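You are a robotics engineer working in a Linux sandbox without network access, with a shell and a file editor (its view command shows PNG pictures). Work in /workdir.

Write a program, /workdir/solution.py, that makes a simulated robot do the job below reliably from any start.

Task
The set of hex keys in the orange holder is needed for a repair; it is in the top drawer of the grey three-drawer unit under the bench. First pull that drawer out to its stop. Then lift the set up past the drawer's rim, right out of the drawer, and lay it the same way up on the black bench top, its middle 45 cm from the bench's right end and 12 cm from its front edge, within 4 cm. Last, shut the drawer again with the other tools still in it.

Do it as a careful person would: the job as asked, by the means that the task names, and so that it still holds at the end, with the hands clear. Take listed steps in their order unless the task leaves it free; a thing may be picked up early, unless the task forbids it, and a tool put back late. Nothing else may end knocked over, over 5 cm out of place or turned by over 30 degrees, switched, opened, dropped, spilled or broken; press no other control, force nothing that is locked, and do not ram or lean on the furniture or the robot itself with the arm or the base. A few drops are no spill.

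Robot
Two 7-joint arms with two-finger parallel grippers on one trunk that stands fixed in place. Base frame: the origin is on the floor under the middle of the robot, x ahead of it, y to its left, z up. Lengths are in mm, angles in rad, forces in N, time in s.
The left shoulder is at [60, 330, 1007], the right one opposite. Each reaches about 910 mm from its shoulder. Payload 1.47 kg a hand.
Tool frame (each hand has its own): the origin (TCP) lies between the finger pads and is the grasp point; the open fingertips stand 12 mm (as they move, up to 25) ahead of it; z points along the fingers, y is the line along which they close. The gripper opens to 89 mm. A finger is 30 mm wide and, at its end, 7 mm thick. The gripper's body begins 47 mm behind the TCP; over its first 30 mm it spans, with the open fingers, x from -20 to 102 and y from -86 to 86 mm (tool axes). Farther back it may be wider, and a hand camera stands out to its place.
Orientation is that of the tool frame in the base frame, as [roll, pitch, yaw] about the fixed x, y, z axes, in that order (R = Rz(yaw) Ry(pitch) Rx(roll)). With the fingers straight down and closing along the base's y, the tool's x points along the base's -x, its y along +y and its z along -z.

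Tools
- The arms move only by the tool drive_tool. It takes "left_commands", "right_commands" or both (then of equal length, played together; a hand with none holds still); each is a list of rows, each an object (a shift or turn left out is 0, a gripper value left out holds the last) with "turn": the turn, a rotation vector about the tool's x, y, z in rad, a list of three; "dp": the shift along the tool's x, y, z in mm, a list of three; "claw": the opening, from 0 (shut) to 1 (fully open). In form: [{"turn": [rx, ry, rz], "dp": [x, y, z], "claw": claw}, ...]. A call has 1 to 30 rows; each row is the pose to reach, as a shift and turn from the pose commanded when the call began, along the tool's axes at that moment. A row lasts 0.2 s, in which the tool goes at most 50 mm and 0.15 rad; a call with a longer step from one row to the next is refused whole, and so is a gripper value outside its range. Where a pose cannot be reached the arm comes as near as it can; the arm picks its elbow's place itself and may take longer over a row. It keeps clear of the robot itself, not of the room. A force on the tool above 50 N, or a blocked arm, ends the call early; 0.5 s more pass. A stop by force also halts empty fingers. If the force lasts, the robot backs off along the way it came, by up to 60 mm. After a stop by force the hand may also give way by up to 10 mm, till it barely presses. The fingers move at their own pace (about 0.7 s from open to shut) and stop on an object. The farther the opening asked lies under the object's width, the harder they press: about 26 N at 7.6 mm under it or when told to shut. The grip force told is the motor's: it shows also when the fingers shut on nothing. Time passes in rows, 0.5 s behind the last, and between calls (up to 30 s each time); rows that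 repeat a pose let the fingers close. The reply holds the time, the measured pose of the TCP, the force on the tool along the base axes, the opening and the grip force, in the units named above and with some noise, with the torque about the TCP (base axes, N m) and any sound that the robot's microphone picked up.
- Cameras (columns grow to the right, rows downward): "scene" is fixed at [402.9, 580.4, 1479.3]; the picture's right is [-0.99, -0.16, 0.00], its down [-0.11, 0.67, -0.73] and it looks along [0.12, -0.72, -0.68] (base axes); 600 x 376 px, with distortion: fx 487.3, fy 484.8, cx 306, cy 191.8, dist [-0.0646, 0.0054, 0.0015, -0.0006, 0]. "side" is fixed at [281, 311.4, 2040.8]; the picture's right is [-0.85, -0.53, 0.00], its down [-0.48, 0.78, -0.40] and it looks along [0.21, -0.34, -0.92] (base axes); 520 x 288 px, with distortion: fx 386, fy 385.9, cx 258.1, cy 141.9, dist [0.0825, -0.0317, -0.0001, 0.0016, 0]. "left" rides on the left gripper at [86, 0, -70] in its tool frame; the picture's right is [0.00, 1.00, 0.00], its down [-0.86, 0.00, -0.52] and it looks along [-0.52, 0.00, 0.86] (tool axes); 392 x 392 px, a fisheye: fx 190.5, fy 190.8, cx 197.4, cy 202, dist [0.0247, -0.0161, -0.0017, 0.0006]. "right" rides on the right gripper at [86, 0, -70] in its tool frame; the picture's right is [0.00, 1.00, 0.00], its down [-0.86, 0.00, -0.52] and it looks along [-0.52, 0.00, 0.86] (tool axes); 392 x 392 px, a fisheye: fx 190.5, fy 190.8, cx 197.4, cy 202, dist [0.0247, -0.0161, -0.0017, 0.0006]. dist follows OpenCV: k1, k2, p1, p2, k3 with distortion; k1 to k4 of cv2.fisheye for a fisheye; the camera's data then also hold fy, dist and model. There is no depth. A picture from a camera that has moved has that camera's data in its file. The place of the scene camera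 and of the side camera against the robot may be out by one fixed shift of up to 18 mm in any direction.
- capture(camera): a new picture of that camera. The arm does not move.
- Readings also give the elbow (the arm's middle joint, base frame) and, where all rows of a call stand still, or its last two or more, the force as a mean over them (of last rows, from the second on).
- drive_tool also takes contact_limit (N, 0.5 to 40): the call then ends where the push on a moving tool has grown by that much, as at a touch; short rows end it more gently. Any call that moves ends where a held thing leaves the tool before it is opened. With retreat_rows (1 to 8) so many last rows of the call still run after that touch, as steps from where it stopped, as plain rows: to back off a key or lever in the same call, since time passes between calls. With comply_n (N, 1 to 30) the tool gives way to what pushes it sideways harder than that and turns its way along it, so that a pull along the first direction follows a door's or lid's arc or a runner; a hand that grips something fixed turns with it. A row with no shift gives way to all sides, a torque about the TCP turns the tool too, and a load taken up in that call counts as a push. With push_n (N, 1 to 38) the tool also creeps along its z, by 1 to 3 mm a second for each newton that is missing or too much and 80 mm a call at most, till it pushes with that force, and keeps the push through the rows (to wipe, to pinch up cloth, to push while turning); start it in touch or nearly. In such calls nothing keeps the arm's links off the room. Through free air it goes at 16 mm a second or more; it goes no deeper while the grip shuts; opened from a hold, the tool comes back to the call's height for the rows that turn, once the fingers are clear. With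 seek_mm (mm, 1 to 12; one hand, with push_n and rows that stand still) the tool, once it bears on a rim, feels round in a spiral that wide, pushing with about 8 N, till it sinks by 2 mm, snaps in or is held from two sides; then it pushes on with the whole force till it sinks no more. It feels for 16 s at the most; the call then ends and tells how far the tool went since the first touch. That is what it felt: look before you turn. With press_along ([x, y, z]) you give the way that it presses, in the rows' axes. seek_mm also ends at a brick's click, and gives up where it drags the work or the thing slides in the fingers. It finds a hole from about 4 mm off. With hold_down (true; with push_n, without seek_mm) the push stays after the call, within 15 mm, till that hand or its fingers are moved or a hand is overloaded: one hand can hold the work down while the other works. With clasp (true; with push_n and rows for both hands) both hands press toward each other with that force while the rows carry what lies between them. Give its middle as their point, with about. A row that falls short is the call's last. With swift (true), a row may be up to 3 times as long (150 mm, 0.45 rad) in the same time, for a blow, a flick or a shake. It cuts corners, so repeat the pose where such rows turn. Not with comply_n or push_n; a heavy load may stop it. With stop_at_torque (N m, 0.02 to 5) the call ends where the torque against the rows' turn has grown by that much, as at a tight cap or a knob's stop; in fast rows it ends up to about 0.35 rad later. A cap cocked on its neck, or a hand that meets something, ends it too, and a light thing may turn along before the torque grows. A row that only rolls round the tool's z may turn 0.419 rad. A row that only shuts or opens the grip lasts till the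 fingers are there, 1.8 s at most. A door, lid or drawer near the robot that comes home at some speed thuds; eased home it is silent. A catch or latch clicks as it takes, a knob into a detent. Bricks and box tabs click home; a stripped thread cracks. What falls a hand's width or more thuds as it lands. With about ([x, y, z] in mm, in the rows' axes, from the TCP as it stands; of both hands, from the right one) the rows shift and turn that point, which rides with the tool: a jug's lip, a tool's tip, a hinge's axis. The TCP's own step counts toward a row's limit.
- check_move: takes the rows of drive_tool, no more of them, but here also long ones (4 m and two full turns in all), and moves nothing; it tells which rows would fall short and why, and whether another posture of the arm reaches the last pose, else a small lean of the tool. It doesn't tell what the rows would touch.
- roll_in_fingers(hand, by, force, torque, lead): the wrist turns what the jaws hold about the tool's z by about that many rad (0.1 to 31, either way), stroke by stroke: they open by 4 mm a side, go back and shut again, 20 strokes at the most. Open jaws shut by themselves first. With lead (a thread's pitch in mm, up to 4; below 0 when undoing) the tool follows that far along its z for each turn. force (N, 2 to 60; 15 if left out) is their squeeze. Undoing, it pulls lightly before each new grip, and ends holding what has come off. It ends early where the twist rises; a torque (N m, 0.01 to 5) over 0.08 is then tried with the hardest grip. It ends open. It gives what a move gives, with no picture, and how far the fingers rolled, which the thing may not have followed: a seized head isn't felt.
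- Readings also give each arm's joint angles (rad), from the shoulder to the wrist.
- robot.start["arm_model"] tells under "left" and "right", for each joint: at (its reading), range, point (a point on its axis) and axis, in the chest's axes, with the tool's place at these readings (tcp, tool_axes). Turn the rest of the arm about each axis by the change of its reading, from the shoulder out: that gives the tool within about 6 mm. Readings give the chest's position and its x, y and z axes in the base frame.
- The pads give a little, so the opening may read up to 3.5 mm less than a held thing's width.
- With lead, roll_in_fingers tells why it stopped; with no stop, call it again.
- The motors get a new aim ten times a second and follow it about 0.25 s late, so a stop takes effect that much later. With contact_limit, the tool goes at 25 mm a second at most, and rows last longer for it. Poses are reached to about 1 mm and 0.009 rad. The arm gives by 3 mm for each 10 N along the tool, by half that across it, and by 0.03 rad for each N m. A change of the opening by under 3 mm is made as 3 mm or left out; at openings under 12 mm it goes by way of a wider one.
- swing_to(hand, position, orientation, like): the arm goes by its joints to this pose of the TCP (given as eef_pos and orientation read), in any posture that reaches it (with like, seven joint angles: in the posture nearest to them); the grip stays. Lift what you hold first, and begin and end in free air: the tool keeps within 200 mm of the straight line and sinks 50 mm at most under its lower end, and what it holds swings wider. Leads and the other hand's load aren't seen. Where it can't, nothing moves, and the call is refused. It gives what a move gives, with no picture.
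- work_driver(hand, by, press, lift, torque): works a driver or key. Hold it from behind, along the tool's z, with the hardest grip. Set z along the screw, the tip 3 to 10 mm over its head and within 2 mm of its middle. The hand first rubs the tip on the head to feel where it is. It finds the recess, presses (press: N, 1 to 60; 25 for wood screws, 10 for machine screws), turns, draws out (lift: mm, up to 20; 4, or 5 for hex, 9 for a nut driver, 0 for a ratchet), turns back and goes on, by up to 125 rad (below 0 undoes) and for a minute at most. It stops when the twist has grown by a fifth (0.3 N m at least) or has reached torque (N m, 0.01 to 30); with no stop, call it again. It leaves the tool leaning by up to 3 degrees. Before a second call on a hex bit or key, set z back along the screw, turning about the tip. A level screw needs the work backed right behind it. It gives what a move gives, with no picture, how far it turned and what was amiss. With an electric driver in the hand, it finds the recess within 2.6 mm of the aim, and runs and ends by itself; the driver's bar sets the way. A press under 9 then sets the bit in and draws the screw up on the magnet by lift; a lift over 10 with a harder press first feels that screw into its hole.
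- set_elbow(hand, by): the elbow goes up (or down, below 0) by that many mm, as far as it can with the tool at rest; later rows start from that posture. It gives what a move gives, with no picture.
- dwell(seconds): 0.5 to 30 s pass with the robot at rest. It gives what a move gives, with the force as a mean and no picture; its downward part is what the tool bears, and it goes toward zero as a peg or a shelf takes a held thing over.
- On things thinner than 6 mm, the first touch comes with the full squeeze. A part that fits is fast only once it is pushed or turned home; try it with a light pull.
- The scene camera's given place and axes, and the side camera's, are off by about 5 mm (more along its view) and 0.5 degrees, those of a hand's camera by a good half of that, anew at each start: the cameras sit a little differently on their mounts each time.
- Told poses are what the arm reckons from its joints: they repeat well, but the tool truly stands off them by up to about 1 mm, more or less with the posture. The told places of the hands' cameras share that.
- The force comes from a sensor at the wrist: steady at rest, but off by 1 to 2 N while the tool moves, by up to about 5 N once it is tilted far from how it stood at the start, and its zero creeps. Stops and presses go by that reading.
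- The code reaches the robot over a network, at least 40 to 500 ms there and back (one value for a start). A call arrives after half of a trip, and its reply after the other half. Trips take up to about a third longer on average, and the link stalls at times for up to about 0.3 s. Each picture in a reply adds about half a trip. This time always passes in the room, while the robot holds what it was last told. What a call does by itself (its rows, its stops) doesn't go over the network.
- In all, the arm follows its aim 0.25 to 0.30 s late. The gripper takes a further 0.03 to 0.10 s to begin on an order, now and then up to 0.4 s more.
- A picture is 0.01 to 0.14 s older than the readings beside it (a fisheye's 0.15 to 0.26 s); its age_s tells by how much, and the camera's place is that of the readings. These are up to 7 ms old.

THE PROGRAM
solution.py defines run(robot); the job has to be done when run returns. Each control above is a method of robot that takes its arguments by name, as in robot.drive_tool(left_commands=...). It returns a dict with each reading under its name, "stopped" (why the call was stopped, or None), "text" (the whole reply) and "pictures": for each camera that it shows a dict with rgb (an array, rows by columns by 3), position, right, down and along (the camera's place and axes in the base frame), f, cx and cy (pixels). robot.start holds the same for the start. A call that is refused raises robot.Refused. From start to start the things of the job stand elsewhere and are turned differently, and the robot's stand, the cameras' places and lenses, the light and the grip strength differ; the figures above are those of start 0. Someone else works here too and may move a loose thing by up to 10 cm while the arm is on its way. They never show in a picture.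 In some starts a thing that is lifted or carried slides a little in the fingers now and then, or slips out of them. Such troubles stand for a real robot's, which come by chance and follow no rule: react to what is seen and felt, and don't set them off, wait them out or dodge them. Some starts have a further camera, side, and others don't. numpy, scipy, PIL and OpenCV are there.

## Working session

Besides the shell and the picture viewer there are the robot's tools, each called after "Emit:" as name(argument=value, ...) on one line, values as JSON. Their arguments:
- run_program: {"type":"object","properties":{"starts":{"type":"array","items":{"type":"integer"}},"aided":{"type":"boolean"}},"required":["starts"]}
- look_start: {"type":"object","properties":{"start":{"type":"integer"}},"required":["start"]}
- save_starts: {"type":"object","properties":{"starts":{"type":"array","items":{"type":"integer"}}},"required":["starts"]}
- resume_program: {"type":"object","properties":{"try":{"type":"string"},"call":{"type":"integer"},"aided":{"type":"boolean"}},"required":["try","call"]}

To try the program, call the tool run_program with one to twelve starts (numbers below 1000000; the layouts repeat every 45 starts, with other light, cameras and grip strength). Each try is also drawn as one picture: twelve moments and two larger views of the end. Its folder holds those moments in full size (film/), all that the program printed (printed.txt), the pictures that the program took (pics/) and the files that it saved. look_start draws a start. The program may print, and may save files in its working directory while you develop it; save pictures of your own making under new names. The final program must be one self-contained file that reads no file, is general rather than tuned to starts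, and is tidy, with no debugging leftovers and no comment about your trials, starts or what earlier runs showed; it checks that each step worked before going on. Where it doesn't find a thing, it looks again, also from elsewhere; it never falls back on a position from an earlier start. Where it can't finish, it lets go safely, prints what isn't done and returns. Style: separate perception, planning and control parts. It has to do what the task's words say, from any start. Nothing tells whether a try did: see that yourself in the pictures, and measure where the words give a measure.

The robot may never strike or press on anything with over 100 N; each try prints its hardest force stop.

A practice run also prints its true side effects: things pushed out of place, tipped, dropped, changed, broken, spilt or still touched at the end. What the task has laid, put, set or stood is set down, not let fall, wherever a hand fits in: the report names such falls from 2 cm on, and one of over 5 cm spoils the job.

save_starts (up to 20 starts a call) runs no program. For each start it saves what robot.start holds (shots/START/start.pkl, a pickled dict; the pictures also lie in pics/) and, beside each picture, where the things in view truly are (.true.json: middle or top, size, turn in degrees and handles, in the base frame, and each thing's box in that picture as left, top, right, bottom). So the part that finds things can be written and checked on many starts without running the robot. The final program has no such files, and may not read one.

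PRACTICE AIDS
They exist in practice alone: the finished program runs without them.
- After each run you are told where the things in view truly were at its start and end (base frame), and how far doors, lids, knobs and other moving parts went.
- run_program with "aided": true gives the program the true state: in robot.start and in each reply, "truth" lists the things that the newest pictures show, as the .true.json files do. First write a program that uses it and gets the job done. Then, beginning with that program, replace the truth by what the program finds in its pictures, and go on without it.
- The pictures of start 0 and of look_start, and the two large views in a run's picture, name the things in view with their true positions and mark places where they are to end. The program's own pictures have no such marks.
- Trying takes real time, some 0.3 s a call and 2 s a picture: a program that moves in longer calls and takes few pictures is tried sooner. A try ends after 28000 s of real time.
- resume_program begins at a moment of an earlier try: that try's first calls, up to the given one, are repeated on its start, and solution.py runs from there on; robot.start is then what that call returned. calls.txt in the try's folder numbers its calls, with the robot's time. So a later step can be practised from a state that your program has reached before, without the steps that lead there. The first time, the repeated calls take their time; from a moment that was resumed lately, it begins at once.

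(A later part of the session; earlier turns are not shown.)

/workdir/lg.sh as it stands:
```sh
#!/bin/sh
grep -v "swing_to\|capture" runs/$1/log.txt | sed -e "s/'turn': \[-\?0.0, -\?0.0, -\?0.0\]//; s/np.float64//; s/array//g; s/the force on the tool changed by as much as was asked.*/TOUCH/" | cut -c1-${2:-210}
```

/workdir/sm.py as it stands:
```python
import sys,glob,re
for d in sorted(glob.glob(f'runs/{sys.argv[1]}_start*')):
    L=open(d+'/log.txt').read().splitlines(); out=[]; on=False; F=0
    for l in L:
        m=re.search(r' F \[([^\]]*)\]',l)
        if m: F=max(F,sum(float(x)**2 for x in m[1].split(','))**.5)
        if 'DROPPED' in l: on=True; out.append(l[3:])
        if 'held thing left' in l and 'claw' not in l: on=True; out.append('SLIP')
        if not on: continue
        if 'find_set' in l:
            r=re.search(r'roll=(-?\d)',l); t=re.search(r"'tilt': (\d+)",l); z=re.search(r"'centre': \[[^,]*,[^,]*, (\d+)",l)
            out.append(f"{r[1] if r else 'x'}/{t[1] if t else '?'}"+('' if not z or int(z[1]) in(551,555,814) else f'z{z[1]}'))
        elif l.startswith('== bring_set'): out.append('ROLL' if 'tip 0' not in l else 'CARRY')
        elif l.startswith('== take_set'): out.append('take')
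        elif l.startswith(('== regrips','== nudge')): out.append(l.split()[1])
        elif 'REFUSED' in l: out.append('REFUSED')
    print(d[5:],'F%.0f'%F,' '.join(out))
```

```bash
cd /workdir && python sm.py 021; ./lg.sh 021_start55 230 | sed -n '/bring_set/,$p' | head -150
```

```text
021_start46 F6 DROPPED at -81 angle 19 wrong False x/0 0/0 take 0/0 0/0 CARRY SLIP 0/0 0/0
021_start48 F11 DROPPED at -169 angle -35 wrong False 1/90 1/90 take 1/90 1/90 ROLL 0/0 take 0/0 0/0 CARRY 0/0 0/0
021_start49 F7 DROPPED at -68 angle 25 wrong False 1/90 1/90 take 1/90 1/90 ROLL 0/0 take 0/0 0/0 CARRY SLIP 0/0 take 0/0 0/0 CARRY 0/0 0/0
021_start53 F9 SLIP DROPPED at -225 angle 23 wrong True x/0 0/0 take 0/0 0/0 0/0 take 0/0 0/0 CARRY 0/0 0/0
021_start55 F7 SLIP DROPPED at -133 angle 25 wrong False x/0 0/0 take 0/0 0/0 CARRY SLIP x/0 0/0 take 0/0 0/0 CARRY SLIP 1/90 -1/90 regrips nudge_set 1/90 1/90 -1/90 take 1/90 1/90 ROLL SLIP 1/90 -1/90 take 1/90 1/90 ROLL SLIP 2/180 2/180 take 2/180 2/180 ROLL SLIP 2/180 2/180 take 2/180 2/180 ROLL SLIP 2/180 2/180 take 2/180 2/180 ROLL SLIP 2/180 2/180 take 2/180 2/180 ROLL 1/90 1/90 take 1/90 1/90 ROLL 0/0 take 0/0 0/0 CARRY 0/0 0/0
021_start57 F9 DROPPED at -64 angle 31 wrong False 1/90 1/90 take 1/90 -1/90 ROLL 0/0 take 0/0 0/0 CARRY 0/0 0/0
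021_start60 F6 DROPPED at -30 angle 26 wrong False x/180 2/180 2/180 regrips 2/180 regrips 2/180 regrips
021_start62 F6 DROPPED at -150 angle -19 wrong True x/0 0/0 take 0/0 0/0 CARRY 0/0 0/0
021_start65 F5 SLIP REFUSED
021_start68 F7 DROPPED at -198 angle -37 wrong False x/0 0/0 regrips take 0/0 0/0 CARRY 0/0 take 0/0 0/0 CARRY 0/0 0/0
== bring_set tilt 35 along 0 tip 0 swivel -112 cost 1.2 site [786.4 -45.7 801.5] out 453.9
69 128.7 drive_tool right 6 {'dp': [74.18, -0.13, -106.36], }  p [402.9, -102.7, 699.8] F [-0.4, 0.2, -1.8] T [-0.03, -0.06, 0.04] o 35.9 21.6  
70 132.8 drive_tool right 16 {'dp': [-6.86, 31.28, -182.75], 'turn': [-0.66, -0.0, 0.95]}  p [510.3, -59.9, 846.0] F [-0.3, 0.4, 0.5] T [-0.09, -0.06, 0.01] o 0.0 16.0 stopped in row 16 (right hand): the held thing left the tool; 
71 134.6 drive_tool right 5 {'dp': [-0.38, -0.85, 0.27], 'turn': [-0.36, 0.01, -0.26]}  p [509.3, -60.5, 845.6] F [-0.3, 0.7, 0.5] T [-0.11, -0.02, -0.02] o 0.0 16.7  
72 136.0 drive_tool right 3 {'dp': [-9.16, 39.13, -10.21], 'turn': [-0.15, -0.13, 0.22], 'claw': 0.6}  p [545.8, -55.8, 864.7] F [0.0, 0.4, 0.5] T [-0.08, 0.0, -0.01] o 53.3 0.1  
== DROPPED at -133 angle 25 wrong False
73 137.8 drive_tool right 5 {'dp': [0.72, -0.0, -0.39], 'turn': [0.36, 0.0, 0.25]}  p [545.0, -54.6, 866.2] F [-0.4, 0.6, 0.6] T [-0.11, -0.06, -0.01] o 53.3 0.1  
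74 139.2 drive_tool right 3 {'dp': [40.04, -0.21, -57.42], }  p [544.7, -55.2, 935.5] F [-0.2, 0.4, 0.4] T [-0.06, -0.03, 0.0] o 53.3 0.0  
  >> find_set [9] None {'centre': [514.0, -63.0, 551.0], 'yaw': -62.0, 'tilt': 0}
== locate_set out 453.9
78 144.0 drive_tool right 1 {'claw': 1.0}  p [466.1, -156.8, 733.8] F [-0.3, 0.5, 0.4] T [-0.09, -0.04, 0.01] o 88.9 0.1  
  >> find_set [10] KeySet(foot=([512.8, -62.9, 535.6]), yaw=(2.065048730548235), roll=0) {'centre': [514.0, -63.0, 551.0], 'yaw': -62.0, 'tilt': 0}
81 156.3 drive_tool right 1 {'claw': 0.61}  p [466.1, -156.8, 733.8] F [-0.4, 0.3, 0.2] T [-0.05, -0.05, -0.01] o 54.1 0.0  
83 check_move right every row is in reach
== take_set tilt 20 along 0 tip 0 swivel -93 cost 0.8 site [786.4 -45.7 801.5] out 453.9
  >> find_set [11] KeySet(foot=([514.7, -64.2, 535.6]), yaw=(2.079861802273241), roll=0) {'centre': [514.0, -63.0, 551.0], 'yaw': -62.0, 'tilt': 0}
86 161.1 drive_tool right 1 {'dp': [-1.99, 1.11, -0.97], 'turn': [0.01, -0.0, -0.01]}  p [517.1, -68.1, 639.4] F [-0.5, 0.3, 0.4] T [-0.06, -0.08, 0.0] o 54.1 0.0  
87 164.7 drive_tool right 3 {'dp': [-23.91, -0.21, 65.66], } 5 p [516.6, -68.5, 569.5] F [-0.4, 0.4, 0.3] T [-0.07, -0.06, 0.0] o 54.1 0.0  
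  >> find_set [12] KeySet(foot=([515.3, -63.8, 535.6]), yaw=(2.0640797187894626), roll=0) {'centre': [514.0, -63.0, 551.0], 'yaw': -62.0, 'tilt': 0}
90 168.7 drive_tool right 5 {'claw': 0.0}  p [516.9, -68.6, 570.0] F [-0.4, 0.6, 0.9] T [-0.09, -0.09, 0.0] o 35.9 22.0  
== bring_set tilt 20 along 0 tip 0 swivel -93 cost 0.8 site [786.4 -45.7 801.5] out 453.9
91 170.7 drive_tool right 6 {'dp': [43.88, 0.09, -121.87], 'turn': [-0.0, 0.01, 0.0]}  p [516.0, -68.8, 699.2] F [-0.6, 0.3, -1.5] T [-0.08, -0.1, -0.01] o 35.9 21.7  
92 172.7 drive_tool right 6 {'dp': [72.91, -74.6, -86.84], 'turn': [-0.17, 0.0, 0.46]}  p [432.1, -71.6, 806.3] F [-0.6, 0.7, -1.5] T [-0.12, -0.07, -0.02] o 35.9 22.3  
93 174.6 drive_tool right 9 {'dp': [41.4, 121.13, -54.79], 'turn': [-0.29, -0.0, 0.77]}  p [500.9, -58.1, 842.4] F [-0.5, 0.3, 0.4] T [-0.05, -0.06, -0.02] o 0.0 17.8 stopped in row 6 (right hand): the held thing left the tool; th
94 176.0 drive_tool right 1 {'claw': 0.61}  p [500.9, -58.3, 842.3] F [-0.5, 0.2, 0.2] T [-0.03, -0.08, -0.03] o 54.3 0.1  
95 177.4 drive_tool right 3 {'dp': [24.07, -0.03, -65.73], }  p [500.5, -58.0, 913.0] F [-0.4, 0.5, 0.2] T [-0.08, -0.05, -0.03] o 54.1 0.1  
  >> find_set [13] None {'centre': [496.0, -22.0, 551.0], 'yaw': -85.0, 'tilt': 0}
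== locate_set out 453.9
100 183.8 drive_tool right 1 {'claw': 1.0}  p [465.7, -157.1, 734.2] F [-0.2, 0.3, 0.4] T [-0.06, -0.04, 0.01] o 88.9 0.1  
  >> find_set [14] KeySet(foot=([493.8, -20.8, 535.6]), yaw=(1.6840723903817791), roll=0) {'centre': [496.0, -22.0, 551.0], 'yaw': -85.0, 'tilt': 0}
103 194.6 drive_tool right 1 {'claw': 0.61}  p [465.7, -157.1, 734.2] F [-0.2, 0.5, 0.3] T [-0.08, -0.03, 0.01] o 54.1 0.0  
105 check_move right every row is in reach
== take_set tilt 35 along 0 tip 0 swivel -46 cost 1.1 site [786.4 -45.7 801.5] out 453.9
  >> find_set [15] KeySet(foot=([494.8, -23.4, 535.6]), yaw=(1.6579358941539573), roll=0) {'centre': [496.0, -22.0, 551.0], 'yaw': -85.0, 'tilt': 0}
108 199.2 drive_tool right 1 {'dp': [-1.89, 0.34, -1.9], 'turn': [-0.02, -0.0, 0.02]}  p [495.3, -31.1, 641.2] F [-0.4, 0.3, 0.4] T [-0.06, -0.05, -0.02] o 54.1 0.1  
109 202.9 drive_tool right 3 {'dp': [-40.56, 0.14, 58.43], } 5 p [494.6, -30.3, 569.0] F [-0.4, 0.3, 0.4] T [-0.05, -0.05, -0.01] o 54.1 0.2  
  >> find_set [16] KeySet(foot=([495.6, -23.2, 535.6]), yaw=(1.6680352516924288), roll=0) {'centre': [496.0, -22.0, 551.0], 'yaw': -85.0, 'tilt': 0}
112 206.6 drive_tool right 5 {'claw': 0.0}  p [495.1, -30.7, 569.5] F [-0.1, 0.2, 0.4] T [0.0, -0.06, -0.02] o 35.9 21.6  
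== bring_set tilt 35 along 0 tip 0 swivel -46 cost 1.1 site [786.4 -45.7 801.5] out 453.9
113 208.5 drive_tool right 6 {'dp': [74.81, 0.37, -107.01], }  p [494.7, -30.7, 699.8] F [-0.4, 0.6, 0.3] T [-0.09, -0.05, -0.02] o 0.0 18.1 stopped in row 6 (right hand): the held thing left the tool; the commanded pose is now th
114 209.9 drive_tool right 1 {'claw': 0.61}  p [494.8, -31.0, 700.2] F [-0.3, 0.5, 0.2] T [-0.07, -0.04, -0.02] o 54.1 0.1  
115 211.3 drive_tool right 3 {'dp': [40.16, 0.02, -57.34], }  p [494.3, -31.1, 769.3] F [-0.3, 0.5, 0.1] T [-0.07, -0.04, -0.01] o 54.1 0.1  
  >> find_set [17] KeySet(foot=([483.8, -20.7, 535.6]), yaw=(1.1088889420065722), roll=1) {'centre': [485.0, -19.0, 555.0], 'yaw': -117.0, 'tilt': 90}
== locate_set out 453.9
120 217.9 drive_tool right 1 {'claw': 1.0}  p [491.0, -51.8, 621.7] F [-0.4, 0.4, 0.4] T [-0.07, -0.07, -0.01] o 88.9 0.2  
  >> find_set [18] KeySet(foot=([481.5, -15.7, 535.6]), yaw=(1.1086827036122937), roll=-1) {'centre': [485.0, -19.0, 555.0], 'yaw': -117.0, 'tilt': 90}
== regrips out 453.9
123 250.9 drive_tool right 1 {'claw': 0.45}  p [491.0, -51.8, 621.7] F [0.0, 0.3, 0.3] T [-0.05, -0.01, 0.01] o 39.5 0.1  
126 check_move right every row is in reach
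== nudge_set out 453.9
  >> find_set [19] KeySet(foot=([484.1, -15.1, 535.6]), yaw=(1.1169780029756964), roll=1) {'centre': [485.0, -19.0, 555.0], 'yaw': -117.0, 'tilt': 90}
129 259.0 drive_tool right 3 {'dp': [2.82, -1.85, 55.91], } 4 p [484.9, -15.4, 609.5] F [-0.1, 0.2, 0.1] T [-0.02, -0.01, 0.0] o 39.5 0.0  
130 262.0 drive_tool right 22 {'dp': [-0.77, 0.03, 34.02], } 4 p [485.0, -15.2, 596.8] F [-0.2, 0.1, 0.6] T [-0.02, -0.01, -0.01] o 39.5 0.3 stopped in row 11 (right hand): TOUCH
131 268.8 drive_tool right 30 {'dp': [13.74, 32.72, -0.01], }  p [483.7, -46.8, 596.9] F [-0.4, 2.7, 6.7] T [0.06, 0.09, -0.02] o 40.3 1.1  
132 270.3 drive_tool right 3 {'dp': [0.21, -0.6, -70.0], }  p [482.2, -50.2, 663.2] F [0.0, 0.3, 0.4] T [-0.05, 0.0, -0.01] o 39.5 0.1  
  >> find_set [20] KeySet(foot=([482.1, -48.5, 535.6]), yaw=(1.1083819465833888), roll=1) {'centre': [484.0, -52.0, 555.0], 'yaw': -117.0, 'tilt': 90}
== locate_set out 453.9
136 274.9 drive_tool right 1 {'claw': 1.0}  p [495.6, -52.1, 628.0] F [-0.2, 0.2, 0.0] T [-0.03, -0.03, 0.0] o 88.9 0.0  
  >> find_set [21] KeySet(foot=([480.4, -47.6, 535.6]), yaw=(1.1200534528986785), roll=-1) {'centre': [484.0, -52.0, 555.0], 'yaw': -117.0, 'tilt': 90}
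139 284.6 drive_tool right 1 {'claw': 0.52}  p [495.6, -52.1, 628.0] F [-0.4, 0.3, 0.0] T [-0.03, -0.05, 0.0] o 46.0 0.1  
142 check_move right every row is in reach
== take_set tilt 0 along 0 tip 1 swivel -34 cost 0.8 site [394.5 -70.8 535.6] out 453.9
  >> find_set [22] KeySet(foot=([481.7, -52.5, 535.6]), yaw=(1.0972278071780488), roll=1) {'centre': [484.0, -52.0, 555.0], 'yaw': -117.0, 'tilt': 90}
145 291.0 drive_tool right 1 {'dp': [-4.01, 3.0, 0.13], 'turn': [-0.0, 0.0, 0.02]}  p [481.3, -53.0, 647.6] F [-0.1, 0.1, 0.1] T [-0.01, 0.0, 0.0] o 46.0 0.0  
146 294.6 drive_tool right 3 {'dp': [0.34, -0.22, 70.23], 'turn': [0.01, -0.0, 0.0]} 5 p [481.7, -52.5, 577.1] F [-0.3, 0.0, 0.0] T [0.01, -0.03, 0.0] o 46.0 0.0  
  >> find_set [23] KeySet(foot=([481.1, -55. , 535.6]), yaw=(1.0977870734558972), roll=1) {'centre': [484.0, -52.0, 555.0], 'yaw': -117.0, 'tilt': 90}
149 298.4 drive_tool right 5 {'claw': 0.0}  p [481.7, -52.6, 577.2] F [-0.5, -0.5, 0.4] T [0.05, -0.08, 0.0] o 28.1 21.8  
== bring_set tilt 0 along 0 tip 1 swivel -34 cost 0.8 site [394.5 -70.8 535.6] out 453.9
150 299.9 drive_tool right 3 {'dp': [-0.02, -0.08, -50.17], }  p [481.3, -51.8, 627.2] F [-0.3, 0.2, 0.0] T [-0.02, -0.05, -0.01] o 0.0 18.1 stopped in row 3 (right hand): the held thing left the tool; the commanded pose is now th
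151 301.3 drive_tool right 1 {'claw': 0.39}  p [481.2, -51.9, 627.0] F [-0.4, 0.0, 0.0] T [0.0, -0.06, -0.01] o 34.8 0.0  
152 304.1 drive_tool right 10 {'dp': [-16.09, 25.32, -0.13], } 6 p [497.1, -77.9, 627.2] F [-0.2, 0.1, -0.2] T [-0.02, -0.02, -0.01] o 34.8 0.0  
153 305.5 drive_tool right 3 {'dp': [-0.07, -0.39, -70.0], }  p [496.2, -78.7, 697.0] F [-0.5, -0.3, -0.2] T [0.05, -0.07, -0.01] o 34.8 0.1  
154 306.7 drive_tool right 1 {'claw': 0.52}  p [496.3, -78.3, 697.0] F [-0.3, 0.0, -0.1] T [0.0, -0.04, -0.01] o 46.0 0.1  
  >> find_set [24] KeySet(foot=([479.5, -48.5, 535.6]), yaw=(1.108897410981986), roll=1) {'centre': [482.0, -48.0, 555.0], 'yaw': -116.0, 'tilt': 90}
== locate_set out 453.9
158 311.5 drive_tool right 1 {'claw': 1.0}  p [486.5, -78.9, 622.0] F [-0.2, 0.2, 0.1] T [-0.02, -0.03, -0.01] o 88.9 0.0  
  >> find_set [25] KeySet(foot=([478.1, -44.5, 535.6]), yaw=(1.127923123441248), roll=-1) {'centre': [482.0, -48.0, 555.0], 'yaw': -116.0, 'tilt': 90}
161 320.8 drive_tool right 1 {'claw': 0.52}  p [486.5, -78.9, 622.0] F [-0.2, 0.1, 0.2] T [-0.01, -0.02, -0.01] o 46.0 0.1  
163 check_move right every row is in reach
== take_set tilt 20 along 0 tip 1 swivel -4 cost 1.1 site [394.5 -70.8 535.6] out 453.9
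  >> find_set [26] KeySet(foot=([481.3, -49.4, 535.6]), yaw=(1.1135043909267075), roll=1) {'centre': [482.0, -48.0, 555.0], 'yaw': -116.0, 'tilt': 90}
166 325.3 drive_tool right 1 {'dp': [-2.99, 5.04, -1.08], 'turn': [-0.0, 0.0, 0.01]}  p [479.6, -52.9, 650.8] F [-0.2, 0.1, 0.0] T [-0.01, -0.03, -0.02] o 46.0 0.1  
167 328.9 drive_tool right 3 {'dp': [-24.31, -0.08, 65.43], } 5 p [478.6, -53.5, 581.0] F [-0.2, 0.0, -0.1] T [0.0, -0.04, -0.01] o 46.0 0.0  
  >> find_set [27] KeySet(foot=([481.4, -49.2, 535.6]), yaw=(1.1099011139920467), roll=1) {'centre': [482.0, -48.0, 555.0], 'yaw': -116.0, 'tilt': 90}
170 333.5 drive_tool right 5 {'claw': 0.0}  p [478.9, -53.8, 581.3] F [0.2, 0.3, -0.1] T [-0.04, 0.02, -0.01] o 28.1 21.9  
== bring_set tilt 20 along 0 tip 1 swivel -4 cost 1.1 site [394.5 -70.8 535.6] out 453.9
171 334.9 drive_tool right 3 {'dp': [17.66, -0.08, -46.46], 'turn': [-0.0, -0.0, -0.01]}  p [479.2, -53.8, 631.3] F [-0.1, 0.2, -1.9] T [-0.04, -0.01, -0.02] o 28.1 22.0  
172 337.1 drive_tool right 3 {'dp': [-32.1, -41.21, -11.41], 'turn': [-0.0, 0.0, 0.02]}  p [427.3, -65.0, 630.2] F [-0.2, 0.3, -1.9] T [-0.04, -0.03, -0.03] o 28.1 21.9  
173 338.2 drive_tool right 2 {'dp': [-22.71, -26.73, -9.11], 'turn': [-0.01, 0.0, 0.03]}  p [392.6, -75.0, 631.1] F [0.1, 0.1, -2.1] T [-0.01, 0.01, 0.0] o 28.1 22.0  
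174 341.9 drive_tool right 9 {'dp': [-7.07, 39.35, 18.3], 'turn': [0.82, -0.0, 0.31]}  p [426.8, -94.9, 611.6] F [-0.2, 0.5, -0.3] T [-0.01, 0.0, 0.03] o 0.0 16.6 stopped in row 9 (right hand): the held thing left the tool; the co
175 343.3 drive_tool right 1 {'claw': 0.39}  p [426.7, -94.9, 611.4] F [-0.1, 0.5, -0.3] T [-0.02, 0.01, 0.04] o 34.8 0.1  
176 346.1 drive_tool right 10 {'dp': [7.91, 19.13, -21.71], } 6 p [452.9, -109.4, 611.6] F [-0.1, 0.4, -0.6] T [0.02, 0.03, 0.04] o 34.8 0.1  
177 347.6 drive_tool right 3 {'dp': [15.14, -53.9, -42.02], }  p [452.4, -109.9, 681.7] F [-0.3, 0.4, -0.5] T [0.02, 0.01, 0.02] o 34.8 0.0  
178 348.8 drive_tool right 1 {'claw': 0.52}  p [452.3, -109.8, 681.5] F [-0.4, 0.4, -0.5] T [0.02, 0.0, 0.01] o 46.0 0.1  
  >> find_set [28] KeySet(foot=([354.1, -50.1, 535.6]), yaw=(1.078363604635262), roll=2) {'centre': [360.0, -51.0, 551.0], 'yaw': -119.0, 'tilt': 180}
== locate_set out 453.9
183 355.3 drive_tool right 1 {'claw': 1.0}  p [360.7, -81.7, 617.4] F [-0.2, 0.2, -0.4] T [0.01, -0.02, -0.01] o 88.9 0.0  
  >> find_set [29] KeySet(foot=([356.5, -48.5, 535.6]), yaw=(1.073575317594794), roll=2) {'centre': [360.0, -51.0, 551.0], 'yaw': -119.0, 'tilt': 180}
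186 362.8 drive_tool right 1 {'claw': 0.61}  p [360.7, -81.7, 617.4] F [-0.1, 0.2, -0.4] T [0.01, -0.01, -0.01] o 54.1 0.1  
192 check_move right right hand would fall short: row 10, 11, 12, 13 (row 10: joint 5, 7 at its end (1 is at the shoulder); short by 5.0 mm and 1.134 rad; another posture of the arm reaches the last pose)
194 check_move right right hand would fall short: row 10, 11, 12, 13 (row 10: joint 5, 7 at its end (1 is at the shoulder); short by 5.0 mm and 1.134 rad; another posture of the arm reaches the last pose)
196 check_move right right hand would fall short: row 10, 11, 12, 13 (row 10: joint 5, 7 at its end (1 is at the shoulder); short by 5.0 mm and 1.134 rad; another posture of the arm reaches the last pose)
199 check_move right right hand would fall short: row 10, 11, 12, 13 (row 10: joint 5, 7 at its end (1 is at the shoulder); short by 5.0 mm and 1.134 rad; another posture of the arm reaches the last pose)
206 check_move right every row is in reach
== take_set tilt 0 along 22 tip 1 swivel -61 cost 1.5 site [484.5 -70.5 535.6] out 453.9
  >> find_set [30] KeySet(foot=([357.9, -53.2, 535.6]), yaw=(1.0568369785510534), roll=2) {'centre': [360.0, -51.0, 551.0], 'yaw': -119.0, 'tilt': 180}
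209 390.1 drive_tool right 1 {'dp': [-3.13, 3.87, -0.14], 'turn': [0.0, 0.0, 0.02]}  p [368.7, -33.1, 646.6] F [-0.1, 0.0, -0.1] T [0.0, -0.01, -0.01] o 54.1 0.1  
210 393.7 drive_tool right 3 {'dp': [-1.13, 0.61, 69.74], } 5 p [368.9, -35.4, 576.9] F [-0.1, -0.2, -0.5] T [0.04, -0.01, -0.01] o 54.1 0.0  
  >> find_set [31] KeySet(foot=([357.1, -54.5, 535.6]), yaw=(1.0544824927660037), roll=2) {'centre': [360.0, -51.0, 551.0], 'yaw': -119.0, 'tilt': 180}
213 397.7 drive_tool right 5 {'claw': 0.0}  p [369.0, -35.5, 577.1] F [-0.3, -0.2, -0.1] T [0.09, -0.09, -0.01] o 35.9 21.8  
== bring_set tilt 0 along 22 tip 1 swivel -61 cost 1.5 site [484.5 -70.5 535.6] out 453.9
214 399.1 drive_tool right 3 {'dp': [0.94, -0.92, -49.76], }  p [368.5, -33.6, 627.3] F [-0.1, 0.2, -0.1] T [-0.01, -0.02, -0.01] o 0.0 18.1 stopped in row 3 (right hand): the held thing left the tool; the commanded pose is now th
215 400.6 drive_tool right 1 {'claw': 0.48}  p [368.6, -33.7, 627.3] F [-0.3, -0.1, -0.1] T [0.02, -0.04, -0.01] o 43.2 0.1  
216 403.4 drive_tool right 10 {'dp': [-25.96, 15.04, 0.04], } 6 p [368.4, -63.7, 627.5] F [-0.4, -0.2, -0.1] T [0.04, -0.05, -0.01] o 43.2 0.0  
217 405.6 drive_tool right 3 {'dp': [-0.14, -0.04, -70.0], }  p [369.7, -63.4, 698.3] F [-0.6, -0.3, -0.2] T [0.05, -0.09, -0.01] o 43.2 0.1  
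218 406.8 drive_tool right 1 {'claw': 0.61}  p [369.6, -63.3, 698.3] F [-0.6, -0.4, -0.1] T [0.06, -0.08, -0.01] o 54.1 0.1  
  >> find_set [32] KeySet(foot=([357.5, -49.5, 535.6]), yaw=(1.0798508030287928), roll=2) {'centre': [360.0, -50.0, 551.0], 'yaw': -118.0, 'tilt': 180}
== locate_set out 453.9
222 411.6 drive_tool right 1 {'claw': 1.0}  p [365.1, -80.9, 617.8] F [-0.1, -0.3, 0.3] T [0.02, -0.02, -0.01] o 88.9 0.1  
  >> find_set [33] KeySet(foot=([355.8, -47.1, 535.6]), yaw=(1.0603341726696693), roll=2) {'centre': [360.0, -50.0, 551.0], 'yaw': -118.0, 'tilt': 180}
225 418.8 drive_tool right 1 {'claw': 0.61}  p [365.1, -80.9, 617.8] F [-0.1, -0.1, 0.3] T [0.0, -0.02, 0.0] o 54.1 0.1  
229 check_move right every row is in reach
== take_set tilt 20 along 0 tip 1 swivel 179 cost 1.4 site [394.5 -70.8 535.6] out 453.9
  >> find_set [34] KeySet(foot=([362.9, -46.9, 535.6]), yaw=(1.0799504568013283), roll=2) {'centre': [360.0, -50.0, 551.0], 'yaw': -118.0, 'tilt': 180}
232 427.8 drive_tool right 1 {'dp': [-3.2, -5.9, -0.87], 'turn': [0.01, 0.0, -0.02]}  p [365.2, -43.3, 650.5] F [-0.5, -0.2, -0.3] T [0.01, -0.05, 0.01] o 54.1 0.1  
233 431.3 drive_tool right 3 {'dp': [-24.07, 0.32, 65.71], } 5 p [364.6, -42.5, 580.6] F [-0.6, -0.2, -0.1] T [0.03, -0.07, 0.01] o 54.1 0.1  
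  >> find_set [35] KeySet(foot=([362.6, -46.4, 535.6]), yaw=(1.0797179003724624), roll=2) {'centre': [360.0, -50.0, 551.0], 'yaw': -118.0, 'tilt': 180}
236 434.9 drive_tool right 5 {'claw': 0.0}  p [364.4, -42.5, 580.8] F [-0.3, -0.3, 0.2] T [0.04, -0.02, 0.03] o 35.9 22.4  
== bring_set tilt 20 along 0 tip 1 swivel 179 cost 1.4 site [394.5 -70.8 535.6] out 453.9
237 436.4 drive_tool right 3 {'dp': [17.17, -0.66, -46.67], }  p [365.1, -43.4, 629.8] F [-0.6, -0.3, -2.2] T [0.03, -0.09, 0.01] o 35.9 22.4  
238 439.2 drive_tool right 10 {'dp': [5.12, -19.62, 1.08], 'turn': [0.32, 0.0, -0.88]}  p [380.6, -57.3, 631.6] F [-0.3, -0.2, -1.8] T [0.03, -0.04, 0.0] o 35.9 21.9  
239 441.0 drive_tool right 16 {'dp': [16.61, -2.48, 7.16], 'turn': [0.53, 0.0, -1.47]}  p [384.1, -61.8, 631.0] F [-0.3, 0.1, 0.0] T [-0.01, -0.05, -0.01] o 0.0 17.5 stopped in row 6 (right hand): the held thing left the tool; the
240 442.4 drive_tool right 1 {'claw': 0.48}  p [384.2, -61.8, 631.0] F [-0.5, -0.1, 0.0] T [0.01, -0.07, -0.01] o 42.9 0.2  
241 445.4 drive_tool right 11 {'dp': [28.04, -2.85, 10.26], } 6 p [410.2, -77.0, 631.5] F [-0.5, -0.2, 0.0] T [0.03, -0.07, 0.0] o 42.9 0.0  
242 446.8 drive_tool right 3 {'dp': [24.07, 0.1, -65.73], }  p [410.6, -76.4, 701.4] F [-0.4, -0.1, 0.2] T [0.03, -0.06, 0.0] o 42.9 0.0  
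243 448.0 drive_tool right 1 {'claw': 0.61}  p [410.1, -76.4, 701.2] F [-0.2, -0.2, 0.0] T [0.03, -0.04, -0.01] o 53.6 0.0  
  >> find_set [36] KeySet(foot=([387. , -61.2, 535.6]), yaw=(2.3122904797921766), roll=2) {'centre': [388.0, -65.0, 551.0], 'yaw': -47.0, 'tilt': 180}
== locate_set out 453.9
249 456.3 drive_tool right 1 {'claw': 1.0}  p [406.8, -60.1, 622.5] F [-0.3, -0.2, 0.2] T [0.03, -0.05, -0.01] o 88.9 0.1  
  >> find_set [37] KeySet(foot=([384.8, -66.3, 535.6]), yaw=(2.338979857685717), roll=2) {'centre': [388.0, -65.0, 551.0], 'yaw': -47.0, 'tilt': 180}
252 468.7 drive_tool right 1 {'claw': 0.61}  p [406.8, -60.1, 622.5] F [-0.5, -0.4, 0.2] T [0.06, -0.07, -0.02] o 53.6 0.1  
255 check_move right every row is in reach
== take_set tilt 0 along 0 tip -1 swivel 16 cost 0.1 site [ 394.9 -170.8  535.6] out 453.9
  >> find_set [38] KeySet(foot=([387.5, -61.2, 535.6]), yaw=(2.3170780789426373), roll=2) {'centre': [388.0, -65.0, 551.0], 'yaw': -47.0, 'tilt': 180}
258 475.7 drive_tool right 1 {'dp': [-1.66, -5.25, -0.27], 'turn': [0.0, 0.0, 0.02]}  p [387.8, -60.6, 647.3] F [-0.6, -0.3, 0.3] T [0.04, -0.1, -0.01] o 53.6 0.0  
259 479.3 drive_tool right 3 {'dp': [0.16, 0.83, 70.44], } 5 p [386.9, -61.6, 576.4] F [-0.4, -0.1, 0.3] T [0.02, -0.06, -0.01] o 53.6 0.1  
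  >> find_set [39] KeySet(foot=([385.4, -59.6, 535.6]), yaw=(2.3185314335095613), roll=2) {'centre': [388.0, -65.0, 551.0], 'yaw': -47.0, 'tilt': 180}
262 483.6 drive_tool right 5 {'claw': 0.0}  p [386.9, -61.7, 576.7] F [-0.5, -0.1, 0.4] T [0.02, -0.05, -0.01] o 35.9 22.1  
== bring_set tilt 0 along 0 tip -1 swivel 16 cost 0.1 site [ 394.9 -170.8  535.6] out 453.9
263 485.0 drive_tool right 3 {'dp': [0.08, -1.01, -50.15], }  p [388.3, -61.4, 627.0] F [-0.4, 0.0, -1.5] T [0.02, -0.05, -0.01] o 35.9 22.2  
```

```bash
cd /workdir && for d in runs/*; do n=$(grep -c "left the tool" $d/calls.txt 2>/dev/null); m=$(grep -c "left the tool" $d/log.txt 2>/dev/null); g=$(grep "'claw': 0.0" $d/log.txt 2>/dev/null | grep " o 3[4-7]" | head -1 | sed 's/.* o //'); echo "$d calls:$n log:$m grip:$g"; done; ls runs/021_start55; head -5 runs/021_start55/calls.txt
```

```text
runs/003_start0 calls:0 log: grip:
runs/004_start0 calls:0 log: grip:
runs/005_start0 calls:0 log: grip:
runs/006_start1 calls:0 log: grip:
runs/006_start15 calls:0 log: grip:
runs/006_start23 calls:0 log: grip:
runs/006_start4 calls:0 log: grip:
runs/006_start8 calls:0 log: grip:
runs/006_start9 calls:0 log: grip:
runs/007_start0 calls:0 log:0 grip:36.0 25.5  
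runs/007_start1 calls:0 log:0 grip:36.0 27.8  ['stops so far: 1, the hardest at 52 N']
runs/008_start2 calls:0 log:0 grip:35.9 28.0  
runs/008_start3 calls:0 log:0 grip:36.1 27.7  
runs/008_start4 calls:0 log:0 grip:36.0 28.6  
runs/008_start5 calls:0 log:0 grip:35.9 20.0  
runs/008_start6 calls:0 log:1 grip:36.0 27.4  
runs/008_start7 calls:0 log:1 grip:36.0 28.0  
runs/008_start8 calls:0 log:0 grip:36.0 22.9  
runs/008_start9 calls:0 log:0 grip:36.0 28.0  
runs/009_start15 calls:0 log:0 grip:36.0 27.8  
runs/009_start23 calls:0 log:0 grip:36.0 28.4  
runs/009_start30 calls:0 log:0 grip:36.0 27.9  
runs/009_start7 calls:0 log:0 grip:36.0 27.9  
runs/010_start10 calls:0 log:0 grip:36.1 20.9  
runs/010_start11 calls:0 log:0 grip:35.9 28.1  
runs/010_start12 calls:0 log:0 grip:36.0 27.5  
runs/010_start13 calls:0 log:0 grip:36.0 27.7  
runs/010_start14 calls:0 log:0 grip:
runs/010_start16 calls:0 log:0 grip:36.0 27.4  
runs/010_start17 calls:0 log:0 grip:36.0 27.7  
runs/010_start18 calls:0 log:0 grip:35.9 24.8  
runs/010_start19 calls:0 log:0 grip:36.0 27.6  
runs/010_start6 calls:0 log:1 grip:36.0 27.9  
runs/011_start14 calls:0 log:0 grip:
runs/012_start14 calls:0 log:0 grip:36.0 24.3  
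runs/013_start20 calls:0 log:0 grip:35.9 28.1  
runs/013_start21 calls:0 log:0 grip:36.0 22.6  
runs/013_start22 calls:0 log:0 grip:35.8 28.2  
runs/013_start24 calls:0 log:0 grip:35.9 27.8  
runs/013_start25 calls:0 log:0 grip:36.0 27.8  
runs/013_start26 calls:0 log:0 grip:36.0 20.8  
runs/013_start27 calls:0 log:0 grip:36.0 21.2  
runs/013_start28 calls:0 log:0 grip:35.9 24.6  
runs/013_start29 calls:0 log:0 grip:35.9 28.3  
runs/013_start31 calls:0 log:0 grip:36.0 28.1  
runs/013_start51 calls:0 log:2 grip:36.0 27.8  
runs/013_start52 calls:0 log:0 grip:35.9 27.9  
runs/014_start29 calls:0 log:0 grip:
runs/015_start29 calls:0 log:0 grip:
runs/016_start1 calls:0 log:1 grip:36.0 27.6  
runs/016_start15 calls:0 log:1 grip:36.0 27.1  
runs/016_start23 calls:0 log:0 grip:36.0 28.1  
runs/016_start8 calls:0 log:2 grip:36.0 22.4  
runs/017_start32 calls:0 log: grip:
runs/017_start33 calls:0 log: grip:
runs/017_start34 calls:0 log: grip:
runs/017_start35 calls:0 log: grip:
runs/017_start36 calls:0 log: grip:
runs/017_start37 calls:0 log: grip:
runs/018_start34 calls:0 log:0 grip:36.1 20.6  
runs/018_start79 calls:0 log:1 grip:35.9 27.7  
runs/019_start34 calls:0 log:0 grip:
runs/020_start34 calls:0 log:0 grip:36.1 20.6  
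runs/021_start46 calls:0 log:1 grip:36.1 25.0  
runs/021_start48 calls:0 log:0 grip:36.0 26.9  
runs/021_start49 calls:0 log:1 grip:36.0 27.5  
runs/021_start53 calls:0 log:1 grip:36.0 27.1  
runs/021_start55 calls:0 log:8 grip:35.9 22.1  
runs/021_start57 calls:0 log:0 grip:36.1 27.7  
runs/021_start60 calls:0 log:0 grip:36.0 27.6  
runs/021_start62 calls:0 log:0 grip:36.1 27.6  
runs/021_start65 calls:0 log:1 grip:36.1 27.2  
runs/021_start68 calls:0 log:0 grip:35.9 27.9  
calls.txt
film
film.png
log.txt
pics
printed.txt
solution.py
views.pkl
1 4.3 s swing_to
2 6.0 s swing_to
3 7.7 s swing_to
4 9.3 s swing_to
5 10.6 s dwell
```

```bash
cd /workdir && for d in 008_start6 008_start7 010_start6 013_start51 016_start1 016_start15 016_start8 018_start79 021_start46 021_start49 021_start53 021_start65; do echo "#### $d"; ./lg.sh $d 200 | grep -B4 "the held thing\|left the tool\|stopped in row.*the he" | grep -v "find_set\|check_move" ; done 2>&1 | cut -c1-200 | head -110
```

```text
#### 008_start6
#### 008_start7
#### 010_start6
#### 013_start51
#### 016_start1
29 41.2 drive_tool right 1 {'claw': 0.38}  p [657.2, -157.1, 622.1] F [0.1, 0.2, 0.3] T [-0.03, 0.04, -0.01] o 34.0 0.1  
34 47.7 drive_tool right 2 {'dp': [0.71, -0.29, 44.99], } 6 p [726.6, -121.4, 592.3] F [0.0, -0.2, 0.3] T [0.02, 0.03, 0.02] o 34.0 0.1  
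35 50.8 drive_tool right 5 {'claw': 0.0}  p [720.7, -121.5, 584.7] F [-7.7, 1.4, -1.9] T [0.1, 0.3, 0.04] o 10.4 28.0  
36 52.3 drive_tool right 30 {'dp': [-0.47, -86.71, -117.88], } 16 p [711.6, -121.5, 592.7] F [-0.1, 0.2, 0.2] T [0.0, 0.02, -0.02] o 0.0 23.2 stopped in row 4 (right hand): the held thing left the too
#### 016_start15
31 45.1 drive_tool right 1 {'claw': 0.38}  p [260.0, -559.9, 1120.1] F [-0.2, 0.2, -0.1] T [-0.04, -0.03, -0.01] o 33.7 0.0  
38 57.1 drive_tool right 2 {'dp': [-0.15, 0.06, 45.59], } 6 p [558.0, -118.9, 591.9] F [0.0, 4.9, -1.0] T [-0.29, 0.08, -0.41] o 34.0 0.9  
39 59.2 drive_tool right 5 {'claw': 0.0}  p [551.6, -114.4, 584.2] F [-3.1, 10.8, -7.9] T [0.12, 0.09, -0.32] o 10.4 27.7  
40 60.6 drive_tool right 30 {'dp': [-0.57, 89.24, -120.56], } 16 p [546.3, -107.1, 591.6] F [1.2, 3.1, -0.7] T [-0.34, 0.07, -0.38] o 0.0 23.7 stopped in row 4 (right hand): the held thing left the to
#### 016_start8
30 44.6 drive_tool left 1 {'claw': 0.38}  p [556.4, 444.1, 637.0] F [-0.3, 0.2, 0.4] T [-0.05, -0.01, -0.03] o 34.1 0.0  
38 58.1 drive_tool left 2 {'dp': [-0.31, -0.39, 45.33], } 6 p [621.1, 479.2, 594.0] F [-0.7, -1.0, 0.5] T [-0.1, 0.06, -0.04] o 34.3 0.7  
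39 60.4 drive_tool left 5 {'claw': 0.0}  p [615.9, 474.1, 585.7] F [-3.7, -5.9, -4.5] T [-0.33, 0.12, -0.06] o 10.1 23.1  
40 61.9 drive_tool left 30 {'dp': [0.19, 88.4, -121.19], } 16 p [614.3, 474.1, 592.6] F [-0.2, 0.2, 0.6] T [-0.07, 0.04, -0.01] o 0.0 18.6 stopped in row 3 (left hand): the held thing left the tool; t
--
97 197.4 drive_tool left 5 {'claw': 0.0}  p [397.1, 352.7, 565.7] F [-0.4, 0.3, 0.2] T [-0.03, -0.06, -0.01] o 36.0 22.4  
== bring_set tilt 0 along 0 swivel -64 cost 2.8 site [397.7 353.2 536. ] out 448.5
98 198.8 drive_tool left 3 {'dp': [1.0, -0.14, -50.55], }  p [397.7, 353.2, 616.0] F [-0.4, 0.3, -1.9] T [-0.01, -0.03, 0.01] o 36.0 22.4  
99 200.7 drive_tool left 4 {'dp': [0.08, 0.03, -0.25], 'turn': [-0.0, 0.0, 0.34]}  p [398.6, 353.4, 616.4] F [-0.3, 0.1, -0.3] T [0.0, -0.02, 0.01] o 7.9 3.1 stopped in row 4 (left hand): the held thi
#### 018_start79
#### 021_start46
#### 021_start49
#### 021_start53
71 125.4 drive_tool left 3 {'dp': [-0.38, 0.38, 70.13], } 5 p [397.5, 346.6, 565.7] F [0.0, -0.2, 0.3] T [0.04, 0.0, -0.01] o 54.5 0.1  
74 130.1 drive_tool left 5 {'claw': 0.0}  p [397.6, 347.3, 566.2] F [-0.3, -0.3, 1.6] T [0.07, 0.0, 0.0] o 36.0 27.1  
== bring_set tilt 0 along 0 tip 0 swivel -50 cost 0.2 site [634.8 625.6 792.4] out 454.2
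75 132.0 drive_tool left 6 {'dp': [0.83, -0.98, -130.38], }  p [396.8, 348.9, 697.5] F [0.2, -0.1, 0.5] T [0.05, 0.03, 0.0] o 1.5 3.1 stopped in row 6 (left hand): the held thing left the tool; the co
#### 021_start65
61 119.2 drive_tool right 5 {'claw': 0.0}  p [457.1, -58.7, 573.1] F [0.3, 0.2, 0.2] T [-0.01, 0.05, 0.03] o 36.1 27.2  
== bring_set tilt 35 along 0 tip 0 swivel -12 cost 1.0 site [845.2 -50.2 802. ] out 456.6
62 121.3 drive_tool right 6 {'dp': [74.56, 0.13, -106.5], }  p [458.4, -59.8, 703.5] F [0.1, 0.1, -1.8] T [-0.03, 0.06, 0.02] o 36.1 27.4  
63 123.4 drive_tool right 6 {'dp': [67.81, 27.56, -78.27], 'turn': [-0.04, 0.0, 0.06]}  p [483.3, -73.6, 805.7] F [-0.1, -0.2, -1.5] T [-0.02, 0.06, 0.02] o 36.1 27.1  
64 125.1 drive_tool right 6 {'dp': [0.48, 1.22, -0.63], 'turn': [0.42, -0.0, 0.29]}  p [484.3, -75.1, 806.9] F [0.1, -0.1, -0.1] T [0.0, 0.03, 0.02] o 0.0 22.0 stopped in row 4 (right hand): the held 
```

```bash
cd /workdir && cat runs/021_start55/printed.txt | head -40; echo; cat runs/021_start46/printed.txt | head -40; grep "left the tool" runs/021_start55/log.txt | head -2
```

```text
Done: the set lies on the bench and the drawer is shut.
sb gtd gtd ls ts bs ls ts bs ls ts bs ls r ns ls ts bs ls ts bs ls ts bs ls ts bs ls ts bs ls ts bs ls ts bs ts bs gtd gtd lad ls

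Done: the set lies on the bench and the drawer is shut.
sb gtd gtd ls ts bs ls ts bs gtd gtd lad ls
70 132.8 drive_tool right 16 {'dp': [-6.86, 31.28, -182.75], 'turn': [-0.66, -0.0, 0.95]}  p [510.3, -59.9, 846.0] F [-0.3, 0.4, 0.5] T [-0.09, -0.06, 0.01] o 0.0 16.0 stopped in row 16 (right hand): the held thing left the tool; the commanded pose is now the measured one ['heard: thud']
93 174.6 drive_tool right 9 {'dp': [41.4, 121.13, -54.79], 'turn': [-0.29, -0.0, 0.77]}  p [500.9, -58.1, 842.4] F [-0.5, 0.3, 0.4] T [-0.05, -0.06, -0.02] o 0.0 17.8 stopped in row 6 (right hand): the held thing left the tool; the commanded pose is now the measured one ['heard: thud']
```

```bash
cd /workdir && for d in 008_start6 008_start7 010_start6 013_start51 018_start79 021_start46 021_start49; do echo "#### $d"; grep -v "swing_to\|capture\|find_set\|check_move" runs/$d/log.txt | sed -e "s/'turn': \[-\?0.0, -\?0.0, -\?0.0\]//" | grep -B5 "left the tool" | cut -c1-175 ; done 2>&1 | head -90
```

```text
#### 008_start6
{'name': 'hex key set', 'centre': [476.0, -52.0, 551.0], 'size': [105.0, 36.0, 28.0], 'yaw': 4.0, 'tilt': 0, 'foot_top_z': [537.0, 565.0]}
58 105.8 drive_tool right 1 {'dp': [0.1, -0.08, -0.02], }  p [483.5, -51.4, 641.3] F [-0.4, -0.5, 0.4] T [0.06, -0.09, -0.04] o 53.7 0.0  
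59 109.3 drive_tool right 3 {'dp': [-40.17, 0.24, 57.11], } 5 p [483.6, -51.3, 572.4] F [-0.2, -0.6, 0.5] T [0.08, -0.07, -0.05] o 53.7 0.1  
{'name': 'hex key set', 'centre': [476.0, -52.0, 551.0], 'size': [105.0, 36.0, 28.0], 'yaw': 4.0, 'tilt': 0, 'foot_top_z': [537.0, 565.0]}
62 112.8 drive_tool right 1 {'claw': 0.0}  p [483.3, -51.5, 572.3] F [-0.3, -0.4, 0.5] T [0.07, -0.09, -0.04] o 36.0 27.4  
65 116.2 drive_tool right 30 {'dp': [-4.82, -34.88, -367.0], 'turn': [-1.18, 0.0, 1.69]}  p [483.2, -51.7, 691.9] F [-0.3, -0.4, 0.5] T [0.05, -0.07, -0.04] o 0.0 22.5 stopped
#### 008_start7
#### 010_start6
57 104.8 drive_tool right 1 {'dp': [0.33, -1.86, 0.67], 'turn': [0.01, -0.0, -0.01]}  p [482.4, -50.3, 640.4] F [-0.3, -0.3, 0.3] T [0.04, -0.06, -0.03] o 54.4 0.1  
58 108.3 drive_tool right 3 {'dp': [-39.92, 0.35, 56.35], } 5 p [482.8, -49.8, 571.5] F [0.0, -0.4, 0.6] T [0.05, -0.06, -0.03] o 54.4 0.0  
61 111.2 drive_tool right 1 {'claw': 0.0}  p [482.8, -49.9, 571.7] F [-0.8, -1.0, 2.0] T [0.0, -0.01, -0.01] o 36.0 27.9  
== bring_set tilt 35 along 0 slant 0 swivel -134 cost 1.3 site [841.2 -48.5 798.5] out 454.6
62 113.2 drive_tool right 6 {'dp': [74.59, 0.05, -106.04], }  p [481.8, -49.9, 701.1] F [-0.1, -0.5, -1.8] T [0.05, -0.04, -0.04] o 36.0 28.0  
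63 115.6 drive_tool right 8 {'dp': [55.71, -73.83, -86.9], 'turn': [-0.4, 0.0, 0.57]}  p [491.2, -122.4, 805.0] F [-0.3, -0.2, 0.5] T [0.0, -0.07, -0.03] o 0.0 22.7 stopped in
#### 013_start51
64 119.2 drive_tool right 1 {'dp': [6.22, -6.9, 4.2], }  p [481.5, -56.0, 637.8] F [-1.0, 1.1, -2.0] T [-0.19, 0.06, 0.11] o 54.4 0.1  
65 122.8 drive_tool right 3 {'dp': [-39.8, 0.02, 57.67], 'turn': [-0.0, -0.0, 0.01]} 5 p [481.0, -56.3, 567.4] F [-1.0, 1.7, -1.8] T [-0.24, 0.04, 0.14] o 54.4 0.0  
68 126.0 drive_tool right 1 {'claw': 0.0}  p [480.8, -56.1, 567.8] F [-1.6, 1.2, -0.6] T [-0.25, -0.08, 0.13] o 36.0 27.8  
== bring_set tilt 35 along 0 swivel -159 cost 1.4 site [842.5 -45.2 793.6] out 455.3
69 128.2 drive_tool right 6 {'dp': [74.58, -0.53, -106.4], }  p [480.0, -56.5, 697.8] F [-1.2, 1.6, -3.8] T [-0.23, 0.02, 0.13] o 36.0 28.1  
70 130.1 drive_tool right 9 {'dp': [53.48, -65.86, -88.28], 'turn': [-0.48, 0.0, 0.68]}  p [486.9, -92.8, 755.2] F [0.0, 1.2, -1.9] T [-0.13, 0.14, 0.11] o 0.0 20.2 stopped in
--
84 150.2 drive_tool right 1 {'dp': [-1.53, -1.59, -0.63], 'turn': [0.01, -0.0, -0.01]}  p [488.9, -66.1, 637.3] F [-0.7, 1.7, -1.8] T [-0.2, 0.07, 0.12] o 54.0 0.0  
85 153.8 drive_tool right 3 {'dp': [-40.07, 0.1, 56.87], } 5 p [489.0, -65.6, 567.6] F [-0.5, 1.8, -1.7] T [-0.2, 0.09, 0.13] o 54.0 0.1  
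88 157.1 drive_tool right 1 {'claw': 0.0}  p [488.7, -66.2, 567.9] F [-0.8, 2.4, -1.7] T [-0.22, 0.1, 0.13] o 36.0 27.4  
== bring_set tilt 35 along 0 swivel -141 cost 1.3 site [842.5 -45.2 793.6] out 455.3
89 159.1 drive_tool right 6 {'dp': [73.76, 0.6, -106.85], 'turn': [-0.0, 0.0, 0.01]}  p [488.6, -65.1, 697.3] F [-0.8, 1.6, -3.8] T [-0.18, 0.06, 0.11] o 36.0 27.8  
90 161.6 drive_tool right 8 {'dp': [47.19, -56.04, -93.14], 'turn': [-0.42, 0.0, 0.6]}  p [490.8, -122.8, 801.0] F [0.7, 1.3, -0.7] T [-0.13, 0.12, 0.1] o 0.0 21.8 stopped in 
#### 018_start79
60 102.6 drive_tool left 3 {'dp': [-40.32, -0.16, 57.23], } 5 p [422.5, 38.4, 571.6] F [-0.1, 0.3, 0.6] T [0.01, -0.04, 0.03] o 54.0 0.1  
63 105.5 drive_tool left 5 {'claw': 0.0}  p [421.7, 38.4, 571.8] F [0.0, 0.2, 0.6] T [0.0, 0.01, -0.01] o 35.9 27.7  
== bring_set tilt 35 along 0 swivel 122 cost 1.2 site [844.5  52.1 798.7] out 455.2
64 107.5 drive_tool left 6 {'dp': [74.09, 0.06, -106.94], 'turn': [0.0, 0.01, -0.0]}  p [421.9, 38.9, 701.6] F [0.0, 0.3, -1.3] T [0.01, -0.04, 0.03] o 35.9 27.3  
65 109.4 drive_tool left 7 {'dp': [11.18, -39.13, -116.49], 'turn': [0.36, -0.01, -0.51]}  p [491.2, 40.3, 803.8] F [-0.3, 0.0, -1.3] T [0.07, -0.06, 0.03] o 35.9 28.1  
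66 112.3 drive_tool left 11 {'dp': [-8.38, -105.95, -85.71], 'turn': [0.6, -0.0, -0.86]}  p [600.0, 57.2, 863.4] F [-0.5, 0.2, 0.4] T [0.02, -0.04, 0.03] o 0.0 22.0 stopped in
#### 021_start46
84 143.6 drive_tool right 5 {'claw': 0.0}  p [599.7, -30.2, 571.0] F [0.3, -0.8, 1.0] T [-0.06, 0.21, 0.05] o 36.1 24.2  
== bring_set tilt 35 along 0 tip 0 swivel -12 cost 0.8 site [845.  -50.7 799.4] out 455.7
85 145.5 drive_tool right 6 {'dp': [74.77, -0.27, -106.35], }  p [599.8, -30.1, 700.6] F [0.2, 0.2, -1.2] T [-0.05, 0.09, -0.02] o 36.1 24.1  
86 147.6 drive_tool right 7 {'dp': [-39.07, -32.38, -153.08], 'turn': [-0.03, 0.0, 0.04]}  p [483.4, -73.0, 803.5] F [0.1, 0.1, -1.4] T [-0.05, 0.07, -0.01] o 36.1 24.4  
87 149.4 drive_tool right 6 {'dp': [133.36, 49.98, 11.51], 'turn': [-0.06, 0.01, 0.08]}  p [607.9, -52.9, 870.9] F [0.2, 0.2, -1.2] T [-0.04, 0.1, 0.0] o 36.1 24.2  
88 152.3 drive_tool right 10 {'dp': [166.67, 104.45, 119.86], 'turn': [-0.02, -0.01, 0.03]}  p [838.5, -53.7, 869.4] F [0.5, 0.1, 0.3] T [-0.01, 0.09, 0.0] o 0.0 9.4 stopped i
#### 021_start49
== take_set tilt 35 along 0 tip 0 swivel -131 cost 1.7 site [793.    1.8 793. ] out 455.8
110 202.3 drive_tool right 1 {'dp': [-0.46, 2.61, -0.54], 'turn': [-0.02, 0.0, 0.02]}  p [405.1, -90.6, 639.4] F [-0.1, -0.2, -0.5] T [0.02, 0.03, 0.01] o 54.2 0.0  
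111 205.9 drive_tool right 3 {'dp': [-40.31, 0.52, 56.89], 'turn': [-0.0, -0.01, -0.0]} 5 p [404.5, -90.4, 569.7] F [0.1, -0.2, -0.5] T [0.02, 0.06, 0.0] o 54.2 0.1  
114 210.0 drive_tool right 5 {'claw': 0.0}  p [404.4, -90.1, 570.0] F [-0.1, 0.1, -0.5] T [0.04, -0.01, 0.01] o 36.0 28.1  
== bring_set tilt 35 along 0 tip 0 swivel -131 cost 1.7 site [793.    1.8 793. ] out 455.8
115 211.6 drive_tool right 6 {'dp': [73.58, 0.64, -106.78], 'turn': [0.01, 0.0, -0.0]}  p [405.1, -90.2, 663.6] F [-0.3, -0.4, -0.8] T [0.04, 0.05, 0.0] o 0.0 20.8 stopped in 
```

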